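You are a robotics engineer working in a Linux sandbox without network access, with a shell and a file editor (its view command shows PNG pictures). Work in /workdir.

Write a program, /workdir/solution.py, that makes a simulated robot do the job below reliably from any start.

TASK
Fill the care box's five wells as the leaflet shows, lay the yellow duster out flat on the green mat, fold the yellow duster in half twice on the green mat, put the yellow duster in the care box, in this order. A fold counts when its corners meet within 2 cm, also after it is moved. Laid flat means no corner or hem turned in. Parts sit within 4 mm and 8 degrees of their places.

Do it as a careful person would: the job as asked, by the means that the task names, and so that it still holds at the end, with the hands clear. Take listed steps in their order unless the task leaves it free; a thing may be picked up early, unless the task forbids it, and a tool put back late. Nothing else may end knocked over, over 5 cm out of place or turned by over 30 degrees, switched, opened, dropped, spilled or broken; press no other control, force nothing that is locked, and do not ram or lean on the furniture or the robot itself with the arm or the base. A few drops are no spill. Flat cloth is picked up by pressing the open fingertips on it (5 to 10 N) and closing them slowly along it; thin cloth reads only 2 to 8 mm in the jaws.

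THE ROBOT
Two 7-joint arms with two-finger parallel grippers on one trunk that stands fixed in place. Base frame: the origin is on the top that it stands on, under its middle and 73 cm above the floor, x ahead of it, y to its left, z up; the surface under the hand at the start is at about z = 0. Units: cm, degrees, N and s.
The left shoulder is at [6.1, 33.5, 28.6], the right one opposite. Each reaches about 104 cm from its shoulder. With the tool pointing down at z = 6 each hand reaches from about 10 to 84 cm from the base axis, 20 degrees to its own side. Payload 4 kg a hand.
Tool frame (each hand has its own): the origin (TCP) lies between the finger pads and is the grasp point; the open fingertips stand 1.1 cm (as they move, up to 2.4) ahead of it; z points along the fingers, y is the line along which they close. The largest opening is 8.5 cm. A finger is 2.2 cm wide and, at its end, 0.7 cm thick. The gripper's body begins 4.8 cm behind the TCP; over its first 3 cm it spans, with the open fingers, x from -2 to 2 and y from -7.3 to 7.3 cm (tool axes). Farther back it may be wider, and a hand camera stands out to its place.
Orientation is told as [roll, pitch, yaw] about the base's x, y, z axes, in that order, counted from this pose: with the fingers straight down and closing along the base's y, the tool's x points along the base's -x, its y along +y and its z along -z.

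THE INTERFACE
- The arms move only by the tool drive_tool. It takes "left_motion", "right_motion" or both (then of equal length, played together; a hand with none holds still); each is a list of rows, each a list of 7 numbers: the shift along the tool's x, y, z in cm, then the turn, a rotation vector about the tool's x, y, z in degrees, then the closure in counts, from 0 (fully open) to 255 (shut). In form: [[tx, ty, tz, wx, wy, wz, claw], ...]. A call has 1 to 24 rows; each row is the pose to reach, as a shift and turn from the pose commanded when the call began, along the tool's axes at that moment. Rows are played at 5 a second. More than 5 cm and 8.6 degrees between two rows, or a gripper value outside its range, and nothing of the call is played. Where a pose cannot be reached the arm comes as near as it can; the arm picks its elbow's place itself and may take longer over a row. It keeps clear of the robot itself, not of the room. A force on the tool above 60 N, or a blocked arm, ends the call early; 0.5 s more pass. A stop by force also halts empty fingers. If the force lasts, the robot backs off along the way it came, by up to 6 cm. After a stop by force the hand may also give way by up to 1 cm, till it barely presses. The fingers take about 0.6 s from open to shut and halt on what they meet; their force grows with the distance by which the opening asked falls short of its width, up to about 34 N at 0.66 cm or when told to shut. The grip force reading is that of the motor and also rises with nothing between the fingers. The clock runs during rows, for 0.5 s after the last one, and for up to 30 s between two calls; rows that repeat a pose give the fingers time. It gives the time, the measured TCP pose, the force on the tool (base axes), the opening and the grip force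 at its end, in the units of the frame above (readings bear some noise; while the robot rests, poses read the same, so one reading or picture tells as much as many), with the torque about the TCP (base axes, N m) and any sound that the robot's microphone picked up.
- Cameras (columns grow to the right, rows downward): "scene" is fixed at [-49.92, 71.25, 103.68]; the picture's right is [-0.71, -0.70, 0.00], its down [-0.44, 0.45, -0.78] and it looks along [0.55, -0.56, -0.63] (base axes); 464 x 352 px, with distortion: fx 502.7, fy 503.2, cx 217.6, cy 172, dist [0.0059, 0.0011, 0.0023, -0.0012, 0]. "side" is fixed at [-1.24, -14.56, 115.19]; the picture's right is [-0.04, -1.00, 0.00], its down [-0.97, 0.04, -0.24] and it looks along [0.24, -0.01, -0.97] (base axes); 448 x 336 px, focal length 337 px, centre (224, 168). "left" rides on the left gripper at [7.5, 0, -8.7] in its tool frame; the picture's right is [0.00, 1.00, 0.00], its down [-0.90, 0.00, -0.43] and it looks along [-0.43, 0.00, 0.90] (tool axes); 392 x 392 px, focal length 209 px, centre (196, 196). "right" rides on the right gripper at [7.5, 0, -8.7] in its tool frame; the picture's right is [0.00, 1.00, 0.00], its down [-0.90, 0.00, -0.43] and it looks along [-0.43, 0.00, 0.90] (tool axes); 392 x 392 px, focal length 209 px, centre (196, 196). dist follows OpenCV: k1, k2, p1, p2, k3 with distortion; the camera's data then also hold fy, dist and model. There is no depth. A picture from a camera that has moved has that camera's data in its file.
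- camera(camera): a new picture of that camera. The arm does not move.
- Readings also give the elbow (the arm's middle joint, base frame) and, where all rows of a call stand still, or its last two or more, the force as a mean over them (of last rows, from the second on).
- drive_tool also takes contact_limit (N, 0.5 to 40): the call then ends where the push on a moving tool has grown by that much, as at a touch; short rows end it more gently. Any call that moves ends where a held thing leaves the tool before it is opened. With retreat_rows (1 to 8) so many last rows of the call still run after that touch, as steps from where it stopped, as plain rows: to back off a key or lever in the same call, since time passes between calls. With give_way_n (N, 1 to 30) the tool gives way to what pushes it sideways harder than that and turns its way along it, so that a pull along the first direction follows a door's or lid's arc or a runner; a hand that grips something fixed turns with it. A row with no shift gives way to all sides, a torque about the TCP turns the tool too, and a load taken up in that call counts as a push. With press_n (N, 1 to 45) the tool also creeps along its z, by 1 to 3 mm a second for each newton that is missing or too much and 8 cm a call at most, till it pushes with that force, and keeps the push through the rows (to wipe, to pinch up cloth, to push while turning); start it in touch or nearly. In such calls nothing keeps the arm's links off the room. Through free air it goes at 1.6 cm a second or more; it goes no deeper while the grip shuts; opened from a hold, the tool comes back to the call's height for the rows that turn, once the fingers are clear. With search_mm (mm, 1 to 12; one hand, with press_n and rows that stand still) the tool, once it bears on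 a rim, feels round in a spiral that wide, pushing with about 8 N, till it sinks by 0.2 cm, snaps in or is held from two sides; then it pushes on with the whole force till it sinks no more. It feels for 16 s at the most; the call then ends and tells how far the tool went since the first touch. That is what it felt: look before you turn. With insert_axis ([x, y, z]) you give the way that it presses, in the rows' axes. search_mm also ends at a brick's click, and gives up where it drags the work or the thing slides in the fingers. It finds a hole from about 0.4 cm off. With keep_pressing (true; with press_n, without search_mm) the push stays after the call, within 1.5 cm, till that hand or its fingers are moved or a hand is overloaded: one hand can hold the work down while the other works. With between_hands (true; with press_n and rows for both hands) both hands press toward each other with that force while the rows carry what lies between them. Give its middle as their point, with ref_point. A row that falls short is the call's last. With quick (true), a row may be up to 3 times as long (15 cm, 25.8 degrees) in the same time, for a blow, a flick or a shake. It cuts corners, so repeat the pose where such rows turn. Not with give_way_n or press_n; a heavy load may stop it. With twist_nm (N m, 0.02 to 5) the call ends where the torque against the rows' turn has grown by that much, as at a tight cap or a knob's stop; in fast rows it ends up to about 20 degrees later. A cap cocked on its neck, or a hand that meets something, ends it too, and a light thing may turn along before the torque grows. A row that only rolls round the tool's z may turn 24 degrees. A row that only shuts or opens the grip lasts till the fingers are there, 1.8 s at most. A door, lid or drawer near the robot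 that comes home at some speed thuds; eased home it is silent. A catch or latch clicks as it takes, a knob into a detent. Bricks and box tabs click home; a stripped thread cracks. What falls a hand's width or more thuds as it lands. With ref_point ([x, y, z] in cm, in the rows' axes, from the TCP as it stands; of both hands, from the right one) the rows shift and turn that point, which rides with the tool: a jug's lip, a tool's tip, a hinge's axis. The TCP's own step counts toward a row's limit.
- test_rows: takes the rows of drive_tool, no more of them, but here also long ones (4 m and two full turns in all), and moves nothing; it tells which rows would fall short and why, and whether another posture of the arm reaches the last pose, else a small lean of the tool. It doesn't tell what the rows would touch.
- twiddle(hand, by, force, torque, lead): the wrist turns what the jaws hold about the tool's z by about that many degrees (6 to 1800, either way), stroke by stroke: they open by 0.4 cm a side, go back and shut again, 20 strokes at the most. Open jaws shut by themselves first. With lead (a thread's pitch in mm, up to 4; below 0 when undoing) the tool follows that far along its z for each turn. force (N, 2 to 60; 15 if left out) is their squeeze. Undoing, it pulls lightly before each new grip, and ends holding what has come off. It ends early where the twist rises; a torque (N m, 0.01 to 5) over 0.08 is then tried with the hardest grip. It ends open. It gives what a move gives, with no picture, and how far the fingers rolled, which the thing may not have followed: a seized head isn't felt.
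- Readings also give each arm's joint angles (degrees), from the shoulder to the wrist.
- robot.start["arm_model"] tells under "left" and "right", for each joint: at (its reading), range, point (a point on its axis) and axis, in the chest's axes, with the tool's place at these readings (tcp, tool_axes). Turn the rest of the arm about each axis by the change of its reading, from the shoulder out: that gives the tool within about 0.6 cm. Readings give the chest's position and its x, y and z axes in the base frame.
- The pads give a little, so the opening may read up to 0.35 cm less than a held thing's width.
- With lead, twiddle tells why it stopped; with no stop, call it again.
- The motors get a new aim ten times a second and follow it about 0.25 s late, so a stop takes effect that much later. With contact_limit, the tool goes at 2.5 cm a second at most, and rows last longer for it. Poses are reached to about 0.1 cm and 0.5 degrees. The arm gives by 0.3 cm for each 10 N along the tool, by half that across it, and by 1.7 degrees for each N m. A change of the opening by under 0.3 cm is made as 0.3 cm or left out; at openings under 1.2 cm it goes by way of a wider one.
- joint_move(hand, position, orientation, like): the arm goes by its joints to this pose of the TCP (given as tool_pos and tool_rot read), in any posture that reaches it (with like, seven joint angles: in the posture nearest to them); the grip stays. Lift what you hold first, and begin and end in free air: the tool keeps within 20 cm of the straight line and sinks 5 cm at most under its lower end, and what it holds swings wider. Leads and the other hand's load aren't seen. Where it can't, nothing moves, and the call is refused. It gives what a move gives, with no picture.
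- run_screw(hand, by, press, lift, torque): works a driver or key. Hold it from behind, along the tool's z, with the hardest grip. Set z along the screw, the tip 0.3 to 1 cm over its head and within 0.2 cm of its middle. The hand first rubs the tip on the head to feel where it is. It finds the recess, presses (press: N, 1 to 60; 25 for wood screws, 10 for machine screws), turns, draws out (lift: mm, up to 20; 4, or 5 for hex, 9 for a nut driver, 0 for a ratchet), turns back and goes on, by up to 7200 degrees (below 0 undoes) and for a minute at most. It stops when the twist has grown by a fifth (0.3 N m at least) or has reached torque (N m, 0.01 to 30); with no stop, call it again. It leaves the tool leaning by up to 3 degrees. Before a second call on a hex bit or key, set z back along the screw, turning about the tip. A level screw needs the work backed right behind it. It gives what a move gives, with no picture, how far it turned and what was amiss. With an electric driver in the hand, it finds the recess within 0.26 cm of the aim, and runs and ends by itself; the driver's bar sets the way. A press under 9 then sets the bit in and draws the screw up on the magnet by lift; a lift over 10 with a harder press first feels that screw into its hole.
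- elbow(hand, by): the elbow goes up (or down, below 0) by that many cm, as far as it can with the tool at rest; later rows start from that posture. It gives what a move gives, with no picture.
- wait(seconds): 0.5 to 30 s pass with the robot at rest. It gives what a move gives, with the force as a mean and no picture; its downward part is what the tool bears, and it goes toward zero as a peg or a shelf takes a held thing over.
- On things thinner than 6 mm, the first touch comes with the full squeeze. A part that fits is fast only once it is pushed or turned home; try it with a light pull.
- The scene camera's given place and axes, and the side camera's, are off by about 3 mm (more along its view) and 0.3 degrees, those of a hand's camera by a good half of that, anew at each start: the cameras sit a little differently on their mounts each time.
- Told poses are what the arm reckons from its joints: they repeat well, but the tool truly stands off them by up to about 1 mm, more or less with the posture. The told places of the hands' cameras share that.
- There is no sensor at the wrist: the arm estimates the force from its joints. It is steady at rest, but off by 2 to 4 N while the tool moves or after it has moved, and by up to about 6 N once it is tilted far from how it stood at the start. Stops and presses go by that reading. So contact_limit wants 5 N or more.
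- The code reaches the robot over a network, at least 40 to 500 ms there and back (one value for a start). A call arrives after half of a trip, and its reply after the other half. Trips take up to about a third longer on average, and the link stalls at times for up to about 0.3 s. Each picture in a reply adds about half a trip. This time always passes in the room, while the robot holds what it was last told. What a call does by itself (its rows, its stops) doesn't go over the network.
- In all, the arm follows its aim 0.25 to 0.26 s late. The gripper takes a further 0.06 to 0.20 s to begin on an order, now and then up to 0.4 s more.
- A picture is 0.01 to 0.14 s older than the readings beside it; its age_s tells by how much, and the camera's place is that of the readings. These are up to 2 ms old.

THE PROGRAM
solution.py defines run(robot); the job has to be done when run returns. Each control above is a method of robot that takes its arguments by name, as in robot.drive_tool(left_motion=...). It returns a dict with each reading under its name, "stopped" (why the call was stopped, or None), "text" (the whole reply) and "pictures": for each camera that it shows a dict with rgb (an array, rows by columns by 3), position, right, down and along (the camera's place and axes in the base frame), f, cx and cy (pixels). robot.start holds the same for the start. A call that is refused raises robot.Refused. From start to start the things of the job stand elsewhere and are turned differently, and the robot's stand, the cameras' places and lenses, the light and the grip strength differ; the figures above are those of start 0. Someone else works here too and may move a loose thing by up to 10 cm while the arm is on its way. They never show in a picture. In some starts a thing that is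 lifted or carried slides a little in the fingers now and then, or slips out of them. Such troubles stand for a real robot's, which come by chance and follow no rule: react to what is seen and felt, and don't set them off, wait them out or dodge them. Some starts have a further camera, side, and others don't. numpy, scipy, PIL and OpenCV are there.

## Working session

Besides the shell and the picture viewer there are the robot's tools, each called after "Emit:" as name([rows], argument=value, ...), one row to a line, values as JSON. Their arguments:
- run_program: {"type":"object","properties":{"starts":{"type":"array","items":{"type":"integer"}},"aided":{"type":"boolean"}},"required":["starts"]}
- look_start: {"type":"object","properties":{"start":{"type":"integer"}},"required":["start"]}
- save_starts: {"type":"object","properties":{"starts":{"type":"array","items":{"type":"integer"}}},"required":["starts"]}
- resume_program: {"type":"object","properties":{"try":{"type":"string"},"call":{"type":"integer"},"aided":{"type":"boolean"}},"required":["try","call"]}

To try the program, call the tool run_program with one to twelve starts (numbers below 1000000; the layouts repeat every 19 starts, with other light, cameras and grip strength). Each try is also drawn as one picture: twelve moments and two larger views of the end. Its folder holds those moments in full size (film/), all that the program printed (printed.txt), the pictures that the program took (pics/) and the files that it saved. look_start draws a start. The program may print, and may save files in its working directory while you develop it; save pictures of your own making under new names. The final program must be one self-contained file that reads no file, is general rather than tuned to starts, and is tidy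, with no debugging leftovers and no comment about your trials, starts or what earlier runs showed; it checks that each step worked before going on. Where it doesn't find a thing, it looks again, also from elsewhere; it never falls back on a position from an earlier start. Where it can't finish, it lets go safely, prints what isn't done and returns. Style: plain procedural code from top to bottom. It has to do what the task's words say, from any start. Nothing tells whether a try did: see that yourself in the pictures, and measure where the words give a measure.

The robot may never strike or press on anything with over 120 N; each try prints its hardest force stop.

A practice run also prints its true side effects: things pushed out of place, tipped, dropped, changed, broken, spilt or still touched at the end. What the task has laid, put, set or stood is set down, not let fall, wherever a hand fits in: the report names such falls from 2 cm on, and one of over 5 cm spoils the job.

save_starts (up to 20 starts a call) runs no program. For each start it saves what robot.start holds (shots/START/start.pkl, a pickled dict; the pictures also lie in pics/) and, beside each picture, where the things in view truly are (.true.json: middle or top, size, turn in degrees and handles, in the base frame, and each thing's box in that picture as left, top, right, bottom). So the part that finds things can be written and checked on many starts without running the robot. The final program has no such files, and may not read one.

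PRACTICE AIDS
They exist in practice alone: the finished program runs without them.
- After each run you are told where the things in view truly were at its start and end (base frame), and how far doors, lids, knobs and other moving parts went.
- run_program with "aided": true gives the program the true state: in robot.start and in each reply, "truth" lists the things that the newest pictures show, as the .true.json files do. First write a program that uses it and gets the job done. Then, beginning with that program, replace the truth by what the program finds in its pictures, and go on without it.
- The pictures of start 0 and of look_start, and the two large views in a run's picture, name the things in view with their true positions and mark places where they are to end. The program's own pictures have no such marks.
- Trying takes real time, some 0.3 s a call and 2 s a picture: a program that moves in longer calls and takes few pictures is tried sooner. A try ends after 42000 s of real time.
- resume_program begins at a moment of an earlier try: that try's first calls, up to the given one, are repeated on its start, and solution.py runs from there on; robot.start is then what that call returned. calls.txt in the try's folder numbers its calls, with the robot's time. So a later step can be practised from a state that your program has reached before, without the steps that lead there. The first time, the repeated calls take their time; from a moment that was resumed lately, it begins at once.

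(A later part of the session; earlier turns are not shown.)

```bash
cd /workdir; cat dev/t45.py; echo ------; cat dev/t43.py; echo -----; cat bak/s_050/fold.py | sed -n 20,110p; cat s/x13.py s/x3.py
```

```text
import sys,glob,re,ast,numpy as np
np.set_printoptions(precision=1,suppress=True,linewidth=220,sign=' ',floatmode='fixed')
for pat in sys.argv[1].split('+'):
  for d in sorted(glob.glob('runs/'+pat+'*'),key=lambda d:int(d.split('start')[1])):
    T=None; n=d.split('start')[1]; tl=''
    for l in open(d+'/log.txt'):
        t0=re.match(r'\[\s*([\d.]+)\|\s*(\d+)\|(\d+)\]',l)
        m=re.search(r'\] (\w+) duster (\[\[.*\]\])',l)
        if m:
            C=np.array(ast.literal_eval(m.group(2))); t=m.group(1)
            if t in('op','smooth'): T=None; flat=C
            elif t=='fold1': T={'fold1':C,'g':[],'flat':flat}
            elif T is not None: T[t]=C
        m=re.search(r'RESULT (flat|fold1)(.*)',l)
        if m: tl+=' %s@%s/%s%s'%(m.group(1),t0.group(2),t0.group(3),m.group(2)[:10])
        if T is None: continue
        m=re.search(r'(GAPS|pinched) (\[.*\])',l)
        if m: T['g'].append(m.group(2).replace(' ',''))
        m=re.search(r'\] area (.*)',l)
        if m: T['area']=m.group(1)
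        m=re.search(r'RESULT (fold2|stow) .*, (\S+)\]',l)
        if m:
            C=T['fold1']; F=T['flat']; near=np.argsort(F[:,0])[:2]; o=np.argsort(-C[:,1]); L,R=o[:2],o[2:]
            o=[int([k for k in L if k in near][0]),int([k for k in L if k not in near][0]),int([k for k in R if k not in near][0]),int([k for k in R if k in near][0])]
            if m.group(1)=='fold2':
                print(n,tl,'fold2@%s/%s'%t0.groups()[1:],o,'=>',m.group(2),' '.join(T['g'])); tl=''
                for t in('fold1','pinch','arch','ridge'):
                    if t in T and len(sys.argv)>2: F=T[t][o]; print('      %-6s L3-L4 %s L2-L1 %s z %s L3 %s L2 %s'%(t,(F[1]-F[0])[:2],(F[2]-F[3])[:2],F[:,2],F[1,:2],F[2,:2]))
                ts=('hang','fold2')
            else: ts=('stow',); print('    stow',m.group(2),T['g'][-1])
            for t in ts:
                if t in T:
                    F=T[t][o]; print('      %-6s y %s x %s z %s'%(t,F[:,1]-F[:,1].mean(),F[:,0]-F[:,0].mean(),F[:,2]),T['area'] if t!='hang' else '')
    if tl: print(n,tl)
------
import sys,glob,re,ast,numpy as np
np.set_printoptions(precision=1,suppress=True,linewidth=220,sign=' ',floatmode='fixed')
for pat in sys.argv[1].split('+'):
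  for d in sorted(glob.glob('runs/'+pat+'*')):
    T=None
    for l in open(d+'/log.txt'):
        m=re.search(r'\] (\w+) duster (\[\[.*\]\])',l)
        if m:
            C=np.array(ast.literal_eval(m.group(2))); t=m.group(1)
            if t=='fold1': T={'fold1':C,'g':[]}
            elif t in('op','smooth'): T=None
            elif T is not None: T.setdefault(t,C)
        if T is None: continue
        m=re.search(r'GAPS (\[.*?\])',l)
        if m: T['g'].append(ast.literal_eval(m.group(1)))
        m=re.search(r'RESULT (fold2|stow) .*, (\S+)\]',l)
        if m and 'laid' in T:
            C=T['fold1']; o=np.argsort(-C[:,1]); L,R=o[:2],o[2:]; top=L[np.argmax(C[L,2])]
            rt=[k for k in R if (k-top)%2==1][0]; o=[top,[k for k in L if k!=top][0],[k for k in R if k!=rt][0],rt]
            if m.group(1)=='fold2':
                if float(m.group(2))>5: continue
                print(d[5:8],d[-2:],o,m.group(2),T['g'])
                ts=('hang','laid','fold2')
            else: ts=('taken','carried','stow'); print('    stow',m.group(2))
            for t in ts:
                if t in T:
                    F=T[t][o]; print('      %-7s y %s x %s z %s'%(t,F[:,1]-F[:,1].mean(),F[:,0]-F[:,0].mean(),F[:,2]))
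-----
    spots = {'left': (on_cloth(left + inward), closing, 5), 'right': (on_cloth(right - inward), closing, 5)}
    reach = max(11, NEAREST + 34 - S['mat'][0][0])
    plan = first_reached((plan for end in (on_mat(reach, -3), on_mat(reach - 0.7, -1.5), on_mat(reach, 1)) for margin in (6, 9)
                          for plan in lay_plans(spots, lay_way(end, 0, 14.6, 28), wrap(-closing), 0.2, margin)), 4.6)
    if plan and take_cloth(plan['poses'], (left + right) / 2, 4.6, 10):
        lay_crease(plan, 180)
        release(HANDS, 5)
    return look_at_duster(on_mat(reach - 6.4, -2), 38, tag='fold1')


def crease_plan(left, right, yaw):
    """The plan by which two hands that face each other fold the strip."""
    middle, places = at(left + right, 0) / 2, lay_way(on_mat(4.6, -1), -90, 12.8, 21)
    return dict(cost=0, slant=42, grips={'left': (at(left - middle, 0), yaw), 'right': (at(right - middle, 0), yaw + 180)},
                lift=[(place, spin, 0.4) for place, spin, _ in lift_keys(middle, places[0], -yaw)],
                lay=[(at(place, max(place[2], 2.4)), -yaw, 0.4) for place in places[1:]])


def take_arch():
    """Shuts the right hand on both layers of the arch; from one side, if its crown props the jaws. Returns whether it has them."""
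    p, R = S['aim']['right']
    for aside in (0, 1.5, -1.5):
        play({'right': [(p + f * aside * R[:, 1], R, c)
                        for f, c in zip((0, 0.5, 1, 1, 1), (claw(4), claw(2.5), claw(1.3), SHUT, SHUT))]})
        log('GAPS', [reading(h, 'finger_gap') for h in HANDS]); picture('right', 'ridge_r')  #D
        if reading('right', 'finger_gap') < 0.75:
            return reading('right', 'finger_gap') > TWO_LAYERS
        play({'right': [(p, R, claw(4))] * 3})
    return False


def fold_again(outline):
    """Folds the strip in half.

    The left hand pinches the crease and draws it up and back. That raises both layers of the open side in an arch
    between the open fingers of the right hand, which takes it by its faces.
    """
    far_left, near_left, near_right, far_right = corners(outline)
    far, near = (far_left + far_right) / 2, (near_left + near_right) / 2
    yaw = heading(far - near)
    back, aside = way(yaw), 0.4 * way(yaw + 90)
    left, right, axes = at(far - V['inset'] * back + aside, 0.5), at(near + 1.8 * back + aside, 1.2), downward(yaw + 180, -20)
    poses = {'left': at_tips(left, downward(yaw, V['tilt'])), 'right': at_tips(right, axes)}
    plan = dict(crease_plan(left, right, yaw), poses=poses)
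    if reach_down(plan, 4.4) or repose('right', (poses['right'][0] + [-4, -20, 20], axes)) and reach_down(plan, 4.4):
        move({'right': [(*poses['right'], claw(6.5))]}, hold=1)
        picture('left', 'down_l')  #D
        if take_cloth({'left': poses['left']}, far if V['inset'] > 1.2 else near, 4.4, 6, TWO_LAYERS):
            picture('left', 'ridge_l'); picture('right', 'down_r')  #D
            p, R = measured('left')
            left, right = p + TIP * R[:, 2], right + 2.7 * back
            move({'left': [at_tips(at(left + draw * back, 5), downward(yaw, -17)) for draw in (0, 2.2)],
                  'right': [at_tips(right + draw * back, axes) for draw in (-2, 0)]}, step=1.5, hold=1)
            du('arch'); picture('right', 'arch')  #D
            if take_arch() and holds_cloth(HANDS):
                lay_crease(crease_plan(left + 2.2 * back, right, yaw), 90)
                log('GAPS', [reading(h, 'finger_gap') for h in HANDS]); picture('right', 'laid_r')  #D
        release(HANDS, 4)
    return look_at_duster(on_mat(4.6, 4, 0.7), 30, 'right', tag='fold2')


def is_folded(outline, depth, width, allowance):
    """Whether an outline is that of layers that lie on each other."""
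    sides, cuts = measures(outline)
    return np.abs(sides - [width, depth, width, depth] - 0.5).max() < 0.9 + allowance and cuts.max() < 1.05 + allowance


def trail(outline, places, tag):
    """Takes the packet by the middle of its second crease and trails it through places, which also squares its layers."""
    _, _, near_right, far_right = corners(outline)
    yaw = heading(far_right - near_right)
    place = on_cloth((far_right + near_right) / 2 + 0.85 * way(yaw + 90), 3)
    plan = dict(cost=0, poses={'right': leaning('right', place, yaw, 7 * way(yaw - 90))}, grips={'right': (ORIGIN, yaw)},
                lift=[(at(place, 6), 0, 0)], lay=[(p, S['box'][1] - yaw, 0) for p in places])
    if reach_down(plan, 3.1):
        pinch(['right'], 3.1, 8, {'right': way(yaw + 90)})
        du('taken'); picture('right', 'ridge_s')  #D
        if reading('right', 'finger_gap') > TWO_LAYERS:
            swing(plan['grips'], plan['lift'] + plan['lay'], step=2.5)
            du('carried'); picture('right', 'carried')  #D
        release(['right'], 5)
    return look_at_duster(at(places[-1] + 6 * way(90), floor_under(places[-1][None])[0] + 0.55), 32, 'right', tag=tag)


def lies_in_box(outline):
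    local = (outline - in_box([3.1, 0, 0])) @ turn(UP, S['box'][1])
    return (np.abs(local[:, :2]) < [10.3, 11.9]).all()


def put_duster_away():
    """Spreads, folds and stows the duster. Where a step goes wrong it begins again with the spreading."""


def truly():
    C = np.array(true('yellow duster')['own_corners'])
    return max(np.linalg.norm(a - b) for a in C for b in C)


def put_duster_away():
    shape = look_at_duster(on_mat(-8, 33), 46, tag='heap')
    S.update(held=[], trail=90)
    for attempt in range(9):
        outline = spread(shape)
        log('RESULT flat')
        shape = fold_once(outline)
        pairs('fold1')
        if not is_folded(shape['outline'], SIDE / 2, SIDE, 0.3):
            continue
        shape = fold_again(shape['outline'])
        pairs('fold2')
        if truly() < 6 and is_folded(shape['outline'], SIDE / 2, SIDE / 2, 1.5):
            for k, (eye, yaw, tilt) in enumerate((([-2, 4, 14], 0, 15),)):
                p = corners(shape['outline'])[1]
                pose = eye_pose('right', at(p + [eye[0], -eye[1] * 0, 0], eye[2]) + [0, 0, 4], yaw, tilt)
                if pose and travel('right', pose): picture('right', 'corner')
            shape = trail(shape['outline'], [in_box([3.1, y, z]) for y, z in ((10, 8), (0, 7), (-4, 4), (-6, 2.4))], 'stow')
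            pairs('stow')
        if time.time() - T0 > LIMIT - 1500:
            return


def fill_wells():
    first_look()
    for hand, y in (('right', -25), ('left', 15)):
        pose = eye_pose(hand, np.array([31, y, 46]), 0)
        if not repose(hand, pose):
            park(other(hand))
            repose(hand, pose)
```

```bash
cd /workdir; python3 dev/t45.py 045 v | cut -c1-220 | head -120
```

```text
57  flat@2082/223 fold1@2342/236 [0.4, 0.6 fold2@2929/261 [2, 3, 0, 1] => 5.2 [0.51][0.51] [0.51,0.51] [0.51,0.43]
      fold1  L3-L4 [ 0.2  0.4] L2-L1 [ 0.6  0.1] z [ 0.3  0.3  0.3  0.5] L3 [ 36.6  21.8] L2 [ 36.8 -10.1]
      arch   L3-L4 [ 0.1  0.4] L2-L1 [ 0.4  0.0] z [ 0.4  0.3  0.3  0.5] L3 [ 39.1  18.9] L2 [39.3 -6.9]
      ridge  L3-L4 [ 0.0  0.4] L2-L1 [ 0.4  0.0] z [ 0.4  0.3  0.3  0.5] L3 [ 38.7  18.0] L2 [39.1 -6.2]
      hang   y [ 3.3  0.6 -0.7 -3.3] x [-0.0 -0.5 -0.2  0.9] z [ 5.8  5.1  4.3  4.4] 
      fold2  y [ 0.7  1.0  1.0 -2.7] x [-1.1 -1.1 -0.4  2.5] z [ 0.6  0.3  0.3  0.3] 261 sides, cuts [16.4 16.2 16.3 15.8] [0.5 0.6 0.3 0.2]
    stow 0.7 [0.59][0.41]
      stow   y [-0.0  0.3  0.1 -0.3] x [-0.2 -0.2  0.4  0.1] z [ 1.3  1.1  1.0  0.9] 262 sides, cuts [16.1 16.5 16.5 15.7] [0.4 0.6 0.3 0. ]
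58  flat@1778/185 fold1@2106/198 [0.2, 1.3 fold2@2817/221 [1, 2, 3, 0] => 1.9 [0.6][0.35] [0.35,0.65] [0.35,0.53]
      fold1  L3-L4 [ 0.2  0.9] L2-L1 [ 0.2  0.1] z [ 1.2  0.3  0.3  0.4] L3 [ 36.5  26.7] L2 [36.4 -5.2]
      arch   L3-L4 [ 0.1  0.8] L2-L1 [ 0.1  0.1] z [ 1.1  0.3  0.3  0.4] L3 [ 39.2  24.1] L2 [39.3 -2.1]
      ridge  L3-L4 [ 0.0  1.0] L2-L1 [ 0.1  0.0] z [ 1.2  0.3  0.3  0.4] L3 [ 38.5  22.5] L2 [38.9 -1.0]
      hang   y [ 1.6  0.3 -0.4 -1.5] x [-1.0 -1.0  0.6  1.4] z [ 6.9  4.7  4.1  4.1] 
      fold2  y [-0.7  0.7  0.4 -0.3] x [ 0.0 -0.4  0.3 -0.1] z [ 1.7  0.5  0.4  0.4] 261 sides, cuts [16.1 15.9 16.6 15.9] [0.4 0.2 0.4 0. ]
    stow 1.4 [0.68][0.45]
      stow   y [-0.2  0.5  0.3 -0.5] x [ 0.2 -0.2  0.3 -0.2] z [ 2.3  1.1  1.0  1.0] 263 sides, cuts [16.3 16.  16.3 16.1] [0.2 0.4 0.2 0.3]
59  flat@1989/212 fold1@2300/225 [0.6, 0.7 fold2@3039/256 [3, 0, 1, 2] => 2.3 [0.52][0.52] [0.52,0.48] [0.52,0.44]
      fold1  L3-L4 [ 0.2  0.7] L2-L1 [ 0.5  0.0] z [ 0.8  0.7  0.3  0.6] L3 [ 36.7  37.0] L2 [ 37.0   5.5]
      arch   L3-L4 [ 0.1  0.8] L2-L1 [ 0.3 -0.1] z [ 0.8  0.7  0.3  0.7] L3 [ 39.6  34.2] L2 [ 39.4   8.7]
      ridge  L3-L4 [ 0.1  0.5] L2-L1 [ 0.4 -0.1] z [ 0.8  0.7  0.3  0.6] L3 [ 39.2  32.7] L2 [ 39.0  10.0]
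      hang   y [ 1.6  1.2 -1.1 -1.8] x [-0.7 -0.8  0.8  0.6] z [ 6.8  5.1  4.0  4.1] 
      fold2  y [-0.6  0.2  0.7 -0.4] x [-0.6 -0.9  1.3  0.2] z [ 0.7  0.7  0.5  0.3] 259 sides, cuts [16.2 16.4 16.4 15.6] [1.2 0.2 0.7 0.1]
59  flat@6838/429 fold1@7100/442 [0.9, 1.0 fold2@7453/473 [1, 0, 3, 2] => 3.0 [0.4][0.4] [0.4,0.48] [0.4,0.44]
      fold1  L3-L4 [ 0.4  0.8] L2-L1 [ 0.5  0.7] z [ 0.7  0.3  0.3  0.3] L3 [ 36.9  37.2] L2 [ 37.3   5.5]
      arch   L3-L4 [ 0.3  0.8] L2-L1 [ 0.2  0.5] z [ 0.8  0.3  0.3  0.4] L3 [ 39.0  33.8] L2 [ 38.9   9.2]
      ridge  L3-L4 [ 0.2  0.7] L2-L1 [ 0.4  0.1] z [ 0.7  0.3  0.4  0.4] L3 [ 38.4  32.1] L2 [ 38.3  10.7]
      hang   y [ 2.8  2.0 -1.3 -3.5] x [-0.8 -0.6  0.9  0.4] z [ 7.7  5.8  5.1  5.3] 
      fold2  y [-0.7  0.4  0.8 -0.6] x [-0.7 -0.8  1.7 -0.1] z [ 1.2  0.4  0.3  0.3] 257 sides, cuts [16.1 16.2 16.5 15.3] [1.3 0.4 0.2 0.1]
60  flat@3242/255 fold1@3500/268 [0.6, 0.8 fold2@4189/299 [2, 1, 0, 3] => 2.7 [0.56][0.48] [0.48,0.41] [0.48,0.41]
      fold1  L3-L4 [ 0.4 -0.5] L2-L1 [ 0.7 -0.4] z [ 0.4  0.3  0.6  0.5] L3 [ 36.5  35.7] L2 [ 37.1   4.0]
      arch   L3-L4 [ 0.4 -0.4] L2-L1 [ 0.4 -0.5] z [ 0.5  0.3  0.7  0.8] L3 [ 38.8  32.8] L2 [ 39.6   7.2]
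      ridge  L3-L4 [ 0.5 -0.1] L2-L1 [ 0.3 -0.3] z [ 0.4  0.3  0.9  0.9] L3 [ 38.3  31.4] L2 [ 38.5  10.0]
      hang   y [ 2.7  1.3 -0.7 -3.3] x [-0.1  1.1 -1.3  0.3] z [ 7.0  5.7  5.3  5.4] 
      fold2  y [-0.2  0.6  0.5 -1.0] x [ 0.0  1.2 -0.3 -0.9] z [ 0.6  0.7  0.3  0.3] 247 sides, cuts [16.  15.  16.1 15.8] [0.5 0.6 0.4 0.1]
60  flat@6715/436 fold1@6944/449 [0.4, 0.5 fold2@7436/486 [0, 3, 2, 1] => 24.9 [0.15][0.15] [0.28][0.28] [0.32][0.32] [0.32][0.32] [0.32,0.15]
      fold1  L3-L4 [ 0.2  0.4] L2-L1 [ 0.5  0.1] z [ 0.4  0.4  0.5  0.7] L3 [ 36.5  36.0] L2 [ 36.9   4.3]
      arch   L3-L4 [ 0.3  0.5] L2-L1 [-0.1 -0.2] z [ 1.1  1.1  0.4  0.6] L3 [ 42.6  32.0] L2 [ 47.7   8.9]
      fold2  y [ 12.1  12.4 -12.4 -12.1] x [-1.6 -1.3  1.3  1.4] z [ 0.9  0.9  0.5  0.7] 290 sides, cuts [23.9 17.7 16.4 16.5] [1.6 1.  0.1 5.3]
61  flat@1826/248 fold1@2084/261 [0.9, 1.2 fold2@2705/286 [1, 2, 3, 0] => 4.6 [0.48][0.44] [0.44,0.51] [0.44,0.41]
      fold1  L3-L4 [ 0.9  0.6] L2-L1 [ 0.6  0.7] z [ 0.7  0.3  0.3  0.3] L3 [ 37.4  46.3] L2 [ 37.4  15.1]
      arch   L3-L4 [ 0.3  0.9] L2-L1 [ 0.0  0.2] z [ 0.8  0.3  0.3  0.4] L3 [ 40.9  44.1] L2 [ 40.8  18.7]
      ridge  L3-L4 [ 0.6  1.7] L2-L1 [ 0.0  0.2] z [ 0.6  0.3  0.3  0.4] L3 [ 40.5  43.1] L2 [ 40.8  18.7]
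      hang   y [ 1.8  1.8 -1.8 -1.9] x [-0.8 -0.8  0.7  0.8] z [ 7.4  4.7  4.0  3.8] 
      fold2  y [-1.8  0.7  0.9  0.3] x [-1.6 -1.1  2.1  0.6] z [ 0.3  0.3  0.7  0.5] 264 sides, cuts [16.5 18.3 16.2 14.9] [2.2 1.2 0.2 0.3]
61  flat@5032/424 fold1@5294/437 [0.5, 0.6 fold2@5764/460 [2, 3, 0, 1] => 4.3 [0.54][0.37] [0.37,0.51] [0.37,0.48]
      fold1  L3-L4 [ 0.4  0.2] L2-L1 [ 0.5  0.4] z [ 0.9  0.6  0.5  0.6] L3 [ 37.0  46.1] L2 [ 37.3  14.7]
      arch   L3-L4 [ 0.3  0.4] L2-L1 [ 0.4  0.3] z [ 1.0  0.6  0.5  0.7] L3 [ 39.1  43.3] L2 [ 39.7  18.3]
      ridge  L3-L4 [ 0.2  0.1] L2-L1 [ 0.4  0.2] z [ 0.8  0.6  0.6  0.7] L3 [ 38.4  41.3] L2 [ 39.0  19.8]
      hang   y [ 1.9  2.1 -1.7 -2.5] x [-0.8  0.3  0.5 -0.0] z [ 6.8  5.5  5.2  5.2] 
      fold2  y [ 0.9  1.0  0.4 -2.3] x [-0.9 -0.7  0.2  1.4] z [ 1.9  1.3  0.3  0.3] 255 sides, cuts [16.1 16.  16.  15.5] [0.3 0.2 0.1 0.1]
    stow 1.2 [0.65][0.44]
      stow   y [ 0.1  0.2 -0.2 -0.2] x [-0.4 -0.2  0.5  0.0] z [ 1.7  1.3  1.0  0.9] 256 sides, cuts [15.8 16.2 16.3 15.6] [0.3 0.4 0.4 0.1]
62  flat@3153/258 fold1@3446/271 [0.6, 1.1 fold2@3859/293 [0, 1, 2, 3] => 23.3 [0.56][0.49] [0.49,0.24]
      fold1  L3-L4 [ 0.3 -0.5] L2-L1 [ 1.0 -0.4] z [ 0.6  0.4  0.3  0.3] L3 [ 36.5  46.0] L2 [ 37.4  14.5]
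      arch   L3-L4 [ 0.1 -0.3] L2-L1 [ 0.5 -0.5] z [ 0.7  0.5  0.3  0.3] L3 [ 39.3  42.7] L2 [ 40.1  18.4]
      fold2  y [ 11.8  11.2 -11.5 -11.3] x [ 0.2  0.2 -0.1 -0.4] z [ 0.8  0.6  0.3  0.3] 382 sides, cuts [25.7 15.4 23.3 16. ] [0.6 0.2 0.2 1.1]
63  flat@2782/270 fold1@3170/283 [1.1, 2.0 fold2@3890/306 [3, 0, 1, 2] => 2.8 [0.68][0.51] [0.51,0.47] [0.51,0.44]
      fold1  L3-L4 [-0.4  1.2] L2-L1 [ 0.8  0.7] z [ 1.9  0.3  0.3  0.3] L3 [ 36.4  26.6] L2 [36.7 -4.9]
      arch   L3-L4 [-0.8  1.3] L2-L1 [ 0.5  0.5] z [ 2.0  0.3  0.3  0.3] L3 [ 38.9  24.0] L2 [39.0 -1.7]
      ridge  L3-L4 [-0.8  1.3] L2-L1 [ 0.5  0.3] z [ 1.9  0.3  0.3  0.3] L3 [ 38.5  22.7] L2 [38.8 -1.2]
      hang   y [ 4.0 -0.0 -1.7 -2.3] x [ 0.8 -0.9  0.6 -0.4] z [ 6.7  4.5  4.4  4.6] 
      fold2  y [ 0.3  0.7  0.5 -1.5] x [ 0.2 -0.8  0.7 -0.0] z [ 3.3  0.7  1.0  1.8] 258 sides, cuts [16.3 15.7 16.5 15.8] [0.3 1.  0.2 0.3]
    stow 2.3 [0.47][0.4]
      stow   y [-0.3  0.5  0.3 -0.4] x [ 0.5 -0.5  0.7 -0.6] z [ 2.9  1.5  1.1  0.9] 258 sides, cuts [16.2 16.2 16.3 15.6] [0.2 0.5 0.1 0.3]
64  flat@3054/241 fold1@3417/254 [1.6, 4.5 flat@4399/298 fold1@4662/311 [1.3, 5.9 flat@5530/355 fold1@5763/368 [0.7, 0.8 fold2@6094/392 [0, 1, 2, 3] => 27.6 [0.33][0.33]
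      fold1  L3-L4 [ 0.7 -0.2] L2-L1 [ 0.6 -0.2] z [ 0.7  0.5  0.3  0.7] L3 [ 36.9  26.0] L2 [36.6 -5.4]
      arch   L3-L4 [ 0.3  0.1] L2-L1 [ 0.4 -0.4] z [ 1.0  0.7  0.3  0.7] L3 [ 41.5  24.1] L2 [42.3 -3.5]
      fold2  y [ 13.7  13.7 -13.9 -13.5] x [-0.5 -0.2  0.5  0.2] z [ 0.9  0.7  0.3  0.7] 413 sides, cuts [25.8 15.6 27.3 15.7] [0.1 0.7 0.8 0.1]
64  flat@7943/482 fold1@8217/495 [0.5, 0.7 fold2@8702/518 [2, 3, 0, 1] => 1.8 [0.4][0.4] [0.4,0.45] [0.4,0.45]
      fold1  L3-L4 [ 0.5  0.2] L2-L1 [ 0.5  0.0] z [ 0.8  0.3  0.3  0.4] L3 [ 36.7  26.2] L2 [37.2 -5.4]
      arch   L3-L4 [ 0.0  0.3] L2-L1 [ 0.2 -0.2] z [ 0.8  0.3  0.3  0.4] L3 [ 38.8  23.3] L2 [39.6 -2.4]
      ridge  L3-L4 [ 0.0  0.2] L2-L1 [ 0.0  0.5] z [ 0.7  0.3  0.3  0.5] L3 [ 38.5  21.9] L2 [ 38.7   0.4]
      hang   y [ 2.6  1.3 -1.7 -2.1] x [-1.1 -0.3  1.0  0.5] z [ 6.0  4.3  4.3  5.0] 
      fold2  y [-0.1  0.8  0.4 -1.0] x [-0.5 -0.0  0.6 -0.0] z [ 1.1  0.5  0.3  0.3] 269 sides, cuts [16.7 16.4 16.8 15.8] [0.4 0.8 0.3 0.3]
    stow 1.0 [0.65][0.4]
      stow   y [ 0.1  0.4  0.0 -0.5] x [-0.3 -0.2  0.5 -0.0] z [ 1.6  1.3  1.1  0.9] 267 sides, cuts [16.2 16.5 16.7 15.8] [0.2 0.4 0.4 0. ]
65  flat@3065/233 fold1@3397/246 [0.7, 0.8 fold2@4097/282 [3, 0, 1, 2] => 1.7 [0.56][0.53] [0.53,0.81] [0.53,0.47] [0.53,0.43]
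      fold1  L3-L4 [ 0.7  0.3] L2-L1 [ 0.7  0.1] z [ 0.3  0.3  0.3  0.3] L3 [ 37.2  36.7] L2 [ 37.1   4.9]
      arch   L3-L4 [ 0.3  0.5] L2-L1 [ 0.5 -0.1] z [ 0.3  0.3  0.3  0.4] L3 [ 40.2  33.6] L2 [ 39.9   9.0]
      ridge  L3-L4 [ 0.3  0.5] L2-L1 [ 0.5 -0.1] z [ 0.3  0.3  0.3  0.3] L3 [ 41.0  34.1] L2 [ 38.4  12.5]
      hang   y [ 2.0  0.2 -0.9 -1.5] x [-0.4 -1.0  0.9  0.4] z [ 6.9  5.3  4.4  4.5] 
      fold2  y [-0.4  0.4  0.6 -0.6] x [-0.5 -0.4  0.9 -0.1] z [ 0.8  0.5  0.6  0.4] 265 sides, cuts [16.4 16.4 16.7 15.7] [0.6 0.5 0.3 0.2]
    stow 1.5 [0.71][0.4]
      stow   y [-0.6  0.6  0.5 -0.6] x [ 0.4 -0.2  0.3 -0.7] z [ 1.6  1.4  1.2  1.1] 258 sides, cuts [15.2 16.3 17.2 15.5] [0.1 0.6 0.7 0.1]
65  flat@6264/399 fold1@6503/412 [0.7, 0.9 fold2@7128/445 [1, 2, 3, 0] => 10.9 [0.59][0.4] [0.4,0.37] [0.4,0.37]
      fold1  L3-L4 [ 0.3  0.6] L2-L1 [ 0.9  0.1] z [ 0.6  0.8  0.6  0.7] L3 [ 36.9  36.4] L2 [ 37.5   4.8]
      arch   L3-L4 [ 0.1  0.7] L2-L1 [ 0.7  0.0] z [ 0.7  0.8  0.5  0.7] L3 [ 40.3  33.3] L2 [ 40.7   7.9]
      ridge  L3-L4 [ 0.1  1.7] L2-L1 [ 0.7 -0.1] z [ 0.3  0.8  0.5  0.6] L3 [ 39.1  30.8] L2 [ 40.7   8.1]
      hang   y [ 3.1  2.6 -1.9 -3.8] x [-2.2 -4.9  3.6  3.7] z [ 8.0  6.5  0.3  0.6] 
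      fold2  y [-3.4 -2.2  3.4  2.1] x [-3.3 -5.0  3.3  5.0] z [ 0.5  0.9  0.3  0.4] 275 sides, cuts [18.1 21.6 15.  14.9] [2.1 3.  0.1 1.2]
66  flat@4426/280 fold1@4624/293 [0.3, 0.5 fold2@5076/316 [0, 3, 2, 1] => 1.7 [0.53][0.53] [0.53,0.49] [0.53,0.45]
      fold1  L3-L4 [ 0.3  0.4] L2-L1 [ 0.2  0.0] z [ 0.4  0.5  0.3  0.5] L3 [ 34.7  43.2] L2 [ 34.7  11.3]
      arch   L3-L4 [ 0.2  0.4] L2-L1 [-0.1  0.0] z [ 0.5  0.5  0.3  0.5] L3 [ 37.2  40.5] L2 [ 37.3  14.1]
      ridge  L3-L4 [ 0.2  0.7] L2-L1 [-0.1 -0.1] z [ 0.4  0.5  0.3  0.5] L3 [ 37.0  40.0] L2 [ 36.6  15.9]
      hang   y [ 0.9  1.1 -0.8 -1.0] x [-0.0 -0.1  0.3 -0.0] z [ 6.1  5.2  4.2  4.7] 
      fold2  y [ 0.3  0.1  0.6 -1.1] x [-0.1 -0.3  0.4  0.0] z [ 1.1  1.0  0.3  0.3] 250 sides, cuts [16.  15.6 15.9 15.6] [0.4 0.4 0.2 0.1]
    stow 0.9 [0.59][0.45]
      stow   y [ 0.1  0.2  0.2 -0.5] x [-0.1 -0.4  0.4  0.1] z [ 1.4  1.2  1.0  0.9] 254 sides, cuts [15.9 16.2 16.1 15.5] [0.5 0.4 0.2 0.1]
67  flat@2232/252 fold1@2538/265 [0.5, 1.0 fold2@3348/288 [1, 2, 3, 0] => 2.1 [0.36][0.36] [0.36,0.6] [0.36,0.47]
      fold1  L3-L4 [ 0.6  0.8] L2-L1 [ 0.4  0.3] z [ 0.3  0.3  0.3  0.4] L3 [ 36.6  46.8] L2 [ 36.7  14.9]
      arch   L3-L4 [ 0.4  0.9] L2-L1 [ 0.0  0.2] z [ 0.4  0.3  0.3  0.5] L3 [ 39.1  44.0] L2 [ 39.4  17.9]
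      ridge  L3-L4 [ 0.2  0.8] L2-L1 [ 0.1  0.1] z [ 0.4  0.3  0.3  0.5] L3 [ 38.2  41.9] L2 [ 38.5  20.1]
      hang   y [ 1.4  1.3 -0.9 -1.7] x [-1.0 -0.4  0.7  0.6] z [ 8.2  5.8  5.0  4.7] 
      fold2  y [-0.8  0.5  0.7 -0.4] x [-0.5 -0.4  0.9  0.0] z [ 0.9  0.5  0.3  0.4] 254 sides, cuts [15.9 15.8 16.5 15.7] [0.3 0.3 0.4 0. ]
    stow 1.4 [0.75][0.6]
      stow   y [-0.4  0.4  0.4 -0.3] x [-0.4 -0.2  0.7 -0.1] z [ 1.4  1.1  0.9  1.0] 255 sides, cuts [16.  15.9 16.3 15.6] [0.2 0.4 0.3 0.2]
68  flat@2076/237 fold1@2402/250 [0.9, 1.0 fold2@3262/285 [1, 2, 3, 0] => 10.2 [0.31][0.31] [0.47][0.47] [0.47,0.47] [0.47,0.47]
      fold1  L3-L4 [ 0.8  0.4] L2-L1 [ 0.7  0.7] z [ 0.6  0.3  0.3  0.4] L3 [ 34.8  42.6] L2 [ 34.8  11.4]
      arch   L3-L4 [ 0.4  0.5] L2-L1 [ 0.1  0.5] z [ 0.8  0.3  0.4  0.6] L3 [ 39.5  40.7] L2 [ 39.6  14.2]
      ridge  L3-L4 [ 0.3  0.6] L2-L1 [ 0.3  0.4] z [ 0.8  0.3  0.4  0.6] L3 [ 39.3  39.9] L2 [ 38.7  16.7]
      hang   y [ 3.4  0.5 -1.4 -2.5] x [-1.6  3.1 -0.7 -0.6] z [ 6.5  1.0  6.2  5.7] 
      fold2  y [ 1.3  4.9 -2.8 -3.4] x [-0.4  4.3 -2.2 -1.6] z [ 0.3  0.4  0.4  0.9] 260 sides, cuts [18.9 14.8 17.7 15.8] [2.  2.5 0.8 1. ]
68  flat@4443/367 fold1@4691/380 [0.8, 3.9 flat@6008/459 fold1@6250/472 [0.9, 3.3 fold2@6915/499 [0, 3, 2, 1] => 2.1 [0.31][0.31] [0.47][0.47] [0.47,0.39] [0.47,0.39]
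      fold1  L3-L4 [ 2.8 -1.7] L2-L1 [ 0.9 -0.1] z [ 0.3  0.3  0.3  0.3] L3 [ 37.2  40.8] L2 [ 35.0  11.2]
      arch   L3-L4 [ 0.6 -1.1] L2-L1 [ 0.3 -0.3] z [ 1.3  0.3  0.4  0.5] L3 [ 39.4  38.7] L2 [ 39.4  14.5]
      ridge  L3-L4 [ 0.8 -0.9] L2-L1 [ 0.3 -0.4] z [ 1.4  0.3  0.5  0.5] L3 [ 38.8  37.1] L2 [ 38.5  16.1]
      hang   y [ 3.0  1.2 -2.3 -2.0] x [ 0.7  1.3 -0.9 -1.1] z [ 5.8  5.5  6.0  6.5] 
      fold2  y [ 0.6  0.7  0.1 -1.3] x [-0.2  0.2  0.2 -0.2] z [ 1.0  0.3  0.3  0.5] 250 sides, cuts [15.7 15.7 16.5 15.3] [0.4 0.6 0.3 0. ]
    stow 1.0 [0.68][0.6]
      stow   y [ 0.1  0.3  0.0 -0.6] x [-0.2  0.2  0.2 -0.2] z [ 1.5  1.0  0.9  0.9] 253 sides, cuts [15.7 16.1 16.3 15.4] [0.6 0.6 0.4 0.1]
```

```bash
cd /workdir; python3 dev/t43.py 046 | cut -c1-150; ls runs | sed 's/_start.*//' | uniq -c | tail -12
```

```text
046 69 [np.int64(2), np.int64(3), np.int64(0), np.int64(1)] 3.8 [[0.49, 0.49], [0.49, 0.49]]
      hang    y [ 2.3  1.8 -1.7 -2.4] x [-0.8 -0.1  0.2  0.6] z [ 5.6  4.9  4.0  4.8]
      laid    y [ 0.8  0.8  0.3 -1.9] x [-0.6 -0.5  0.2  1.0] z [ 1.8  1.3  1.0  0.3]
      fold2   y [ 0.9  0.9  0.3 -2.0] x [-0.6 -0.4  0.1  0.9] z [ 2.2  1.8  0.9  0.3]
    stow 3.2
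      taken   y [ 0.7  0.8  0.3 -1.9] x [-0.5 -0.3  0.0  0.7] z [ 2.4  2.1  1.0  0.3]
      carried y [ 0.4  0.5  0.1 -1.0] x [-0.3 -0.1  0.3  0.1] z [ 2.0  1.7  0.5  0.3]
      stow    y [-1.7  0.6  0.6  0.4] x [-1.3  0.5  0.4  0.5] z [ 3.0  2.9  1.7  1.4]
046 70 [np.int64(0), np.int64(1), np.int64(2), np.int64(3)] 2.5 [[0.56, 0.59], [0.56, 0.36]]
      hang    y [ 1.4 -0.2 -0.3 -0.8] x [-1.1  0.2  0.2  0.8] z [ 5.8  3.6  3.0  3.9]
      laid    y [-0.7  1.0  0.6 -0.9] x [-0.8  0.5  0.2  0.1] z [ 1.4  0.3  0.3  0.3]
      fold2   y [-0.7  1.0  0.6 -0.9] x [-0.8  0.5  0.2  0.1] z [ 1.5  0.3  0.3  0.3]
    stow 3.4
      taken   y [-0.9  1.0  0.6 -0.6] x [-0.8  0.4  0.2  0.2] z [ 1.5  0.3  0.3  0.4]
      stow    y [-1.7  1.2  0.9 -0.4] x [-1.1  0.6  0.3  0.4] z [ 0.9  0.4  0.4  0.4]
046 71 [np.int64(0), np.int64(1), np.int64(2), np.int64(3)] 1.5 [[0.45, 0.45], [0.45, 0.45]]
      hang    y [ 2.1  1.4  0.3 -4.0] x [-0.5  0.4 -0.1  0.4] z [ 5.1  4.0  3.4  4.3]
      laid    y [-0.1  0.6  0.3 -0.9] x [-0.7  0.5  0.3 -0.0] z [ 0.3  0.4  0.3  0.3]
      fold2   y [-0.1  0.6  0.4 -0.8] x [-0.7  0.5  0.3 -0.0] z [ 0.4  0.4  0.3  0.3]
    stow 1.3
      taken   y [-0.2  0.6  0.4 -0.7] x [-0.7  0.5  0.3 -0.1] z [ 0.4  0.4  0.3  0.3]
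      carried y [-0.0  0.6  0.4 -0.8] x [-0.8  0.5  0.3 -0.2] z [ 0.5  0.4  0.4  0.3]
      stow    y [ 0.1  0.3 -0.1 -0.5] x [-0.5  0.7 -0.1 -0.1] z [ 1.3  1.0  1.1  0.9]
046 72 [np.int64(3), np.int64(0), np.int64(1), np.int64(2)] 1.4 [[0.61, 0.47], [0.61, 0.44]]
      hang    y [ 1.2  0.4 -0.7 -1.0] x [ 0.4 -0.7  0.5 -0.1] z [ 4.0  3.1  2.9  3.0]
      laid    y [-0.4  0.4  0.3 -0.5] x [ 0.1 -0.7  0.8 -0.2] z [ 1.1  0.5  0.6  0.3]
      fold2   y [-0.2  0.5  0.4 -0.5] x [ 0.1 -0.6  0.8 -0.2] z [ 1.1  0.6  0.6  0.3]
    stow 1.7
      taken   y [-0.2  0.4  0.3 -0.5] x [ 0.0 -0.6  0.8 -0.2] z [ 1.2  0.7  0.6  0.3]
      carried y [-0.1  0.4  0.2 -0.6] x [-0.1 -0.5  0.9 -0.2] z [ 1.1  0.6  0.6  0.3]
      stow    y [ 0.3  0.3  0.0 -0.8] x [ 0.4 -0.1  0.5 -0.6] z [ 1.8  1.4  1.2  0.9]
046 73 [np.int64(3), np.int64(2), np.int64(1), np.int64(0)] 2.5 [[0.53, 0.49], [0.53, 0.46]]
      hang    y [ 2.7  0.5 -1.2 -2.0] x [ 0.6 -0.2  0.1 -0.6] z [ 5.9  3.9  3.8  4.3]
      laid    y [-0.3  0.6  0.5 -0.7] x [ 0.1 -0.3  0.5 -0.3] z [ 2.5  0.6  0.3  0.3]
      fold2   y [-0.3  0.6  0.5 -0.7] x [ 0.2 -0.2  0.5 -0.3] z [ 2.6  0.7  0.3  0.3]
    stow 3.0
      taken   y [-0.4  0.6  0.5 -0.8] x [ 0.2 -0.2  0.5 -0.3] z [ 2.5  0.7  0.3  0.3]
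      carried y [-0.4  0.6  0.4 -0.7] x [ 0.1 -0.2  0.5 -0.5] z [ 2.5  0.7  0.3  0.3]
      stow    y [-0.5  0.7  0.3 -0.4] x [ 0.5 -0.1  0.5 -0.8] z [ 3.7  2.0  0.9  1.0]
046 74 [np.int64(3), np.int64(0), np.int64(1), np.int64(2)] 2.7 [[0.55, 0.48], [0.55, 0.43]]
      hang    y [ 0.7  0.7 -0.8 -0.6] x [-0.4 -0.0  0.6 -0.0] z [ 6.1  3.4  3.2  4.0]
      laid    y [-1.1  0.9  1.0 -1.0] x [-0.3 -0.3  1.1 -0.6] z [ 0.5  0.3  0.4  0.3]
      fold2   y [-1.0  0.9  1.0 -1.0] x [-0.2 -0.2  1.1 -0.6] z [ 0.5  0.4  0.4  0.3]
    stow 2.9
      taken   y [-1.0  0.9  1.0 -1.0] x [-0.2 -0.2  1.1 -0.7] z [ 0.5  0.4  0.4  0.3]
      carried y [ 0.6  0.6  0.3 -1.4] x [ 1.2 -0.0  0.6 -1.7] z [ 0.6  0.7  0.4  0.4]
      stow    y [ 0.2  0.6  0.5 -1.2] x [ 0.9  0.0  0.6 -1.5] z [ 1.4  1.2  1.0  1.0]
046 76 [np.int64(3), np.int64(2), np.int64(1), np.int64(0)] 1.2 [[0.49, 0.43], [0.49, 0.43]]
      hang    y [ 1.0  0.4 -0.4 -1.0] x [-0.0 -0.0  0.0  0.0] z [ 4.9  3.6  3.7  3.8]
      laid    y [ 0.1  0.5  0.2 -0.6] x [ 0.3 -0.4  0.4 -0.4] z [ 0.7  0.5  0.4  0.4]
      fold2   y [ 0.1  0.5  0.1 -0.7] x [ 0.3 -0.4  0.4 -0.4] z [ 0.7  0.5  0.4  0.4]
    stow 2.1
      taken   y [ 0.0  0.5  0.1 -0.7] x [ 0.4 -0.3  0.4 -0.5] z [ 0.7  0.5  0.4  0.4]
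      carried y [ 0.1  0.5  0.1 -0.7] x [ 0.3 -0.2  0.4 -0.6] z [ 0.7  0.5  0.4  0.4]
      stow    y [ 0.1  0.4  0.2 -0.8] x [ 1.0 -0.2  0.2 -0.9] z [ 1.3  1.2  0.9  1.1]
046 77 [np.int64(1), np.int64(2), np.int64(3), np.int64(0)] 2.3 [[0.37, 0.88], [0.37, 0.71], [0.37, 0.54]]
      hang    y [ 1.3  0.7 -0.7 -1.2] x [-0.8 -0.4  1.0  0.1] z [ 6.2  3.9  3.7  4.0]
      laid    y [-1.0  0.9  0.8 -0.6] x [-0.4 -0.1  0.9 -0.2] z [ 1.1  0.4  0.3  0.3]
      fold2   y [-0.9  0.8  0.8 -0.7] x [-0.4 -0.1  0.9 -0.2] z [ 1.1  0.4  0.3  0.4]
    stow 2.6
      taken   y [-1.6  1.0  0.9 -0.4] x [-0.0 -0.1  0.8 -0.5] z [ 1.2  0.5  0.3  0.4]
      stow    y [-1.5  1.0  0.9 -0.4] x [-0.1 -0.1  0.8 -0.5] z [ 0.9  0.4  0.3  0.4]
046 79 [np.int64(1), np.int64(2), np.int64(3), np.int64(0)] 2.5 [[0.53, 1.15], [0.53, 1.2], [0.53, 0.43], [0.53, 0.41]]
      hang    y [ 1.2  1.2 -0.8 -1.6] x [-0.9 -0.5  0.6  0.9] z [ 6.9  3.7  3.6  3.2]
      laid    y [-1.0  1.0  0.9 -0.9] x [-0.3 -0.6  1.1 -0.0] z [ 0.9  0.6  0.4  0.3]
      fold2   y [-1.0  1.1  0.9 -0.9] x [-0.4 -0.5  1.1 -0.0] z [ 0.8  0.5  0.4  0.3]
    stow 2.8
      taken   y [-1.2  1.0  1.0 -0.8] x [-0.4 -0.6  1.0 -0.1] z [ 0.9  0.5  0.4  0.3]
      stow    y [-1.4  1.0  1.0 -0.8] x [-0.3 -0.5  1.0 -0.1] z [ 0.9  0.6  0.4  0.3]
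046 80 [np.int64(1), np.int64(2), np.int64(3), np.int64(0)] 1.8 [[0.48, 0.64], [0.48, 0.6]]
      hang    y [ 1.6  1.7  0.0 -3.3] x [-0.1 -0.0  0.5 -0.2] z [ 7.3  5.6  5.2  4.8]
      laid    y [-0.1  0.8  0.2 -0.8] x [-0.1 -0.4  0.5  0.1] z [ 1.5  1.0  0.6  0.4]
      fold2   y [-0.1  0.8  0.1 -0.9] x [-0.1 -0.4  0.5  0.1] z [ 1.3  0.9  0.6  0.5]
    stow 1.5
      taken   y [-0.2  0.7  0.2 -0.8] x [-0.1 -0.4  0.5  0.1] z [ 1.3  0.9  0.6  0.5]
      carried y [-0.1  0.8  0.2 -0.8] x [-0.1 -0.3  0.5 -0.0] z [ 1.3  0.9  0.6  0.4]
      stow    y [ 0.1  0.4  0.2 -0.8] x [ 0.5 -0.1  0.1 -0.4] z [ 2.0  1.5  1.3  1.1]
      1 040
      1 041
      1 042
     12 043
     12 044
     12 045
     12 046
     12 047
      1 048
      1 049
      1 050
     12 051
```

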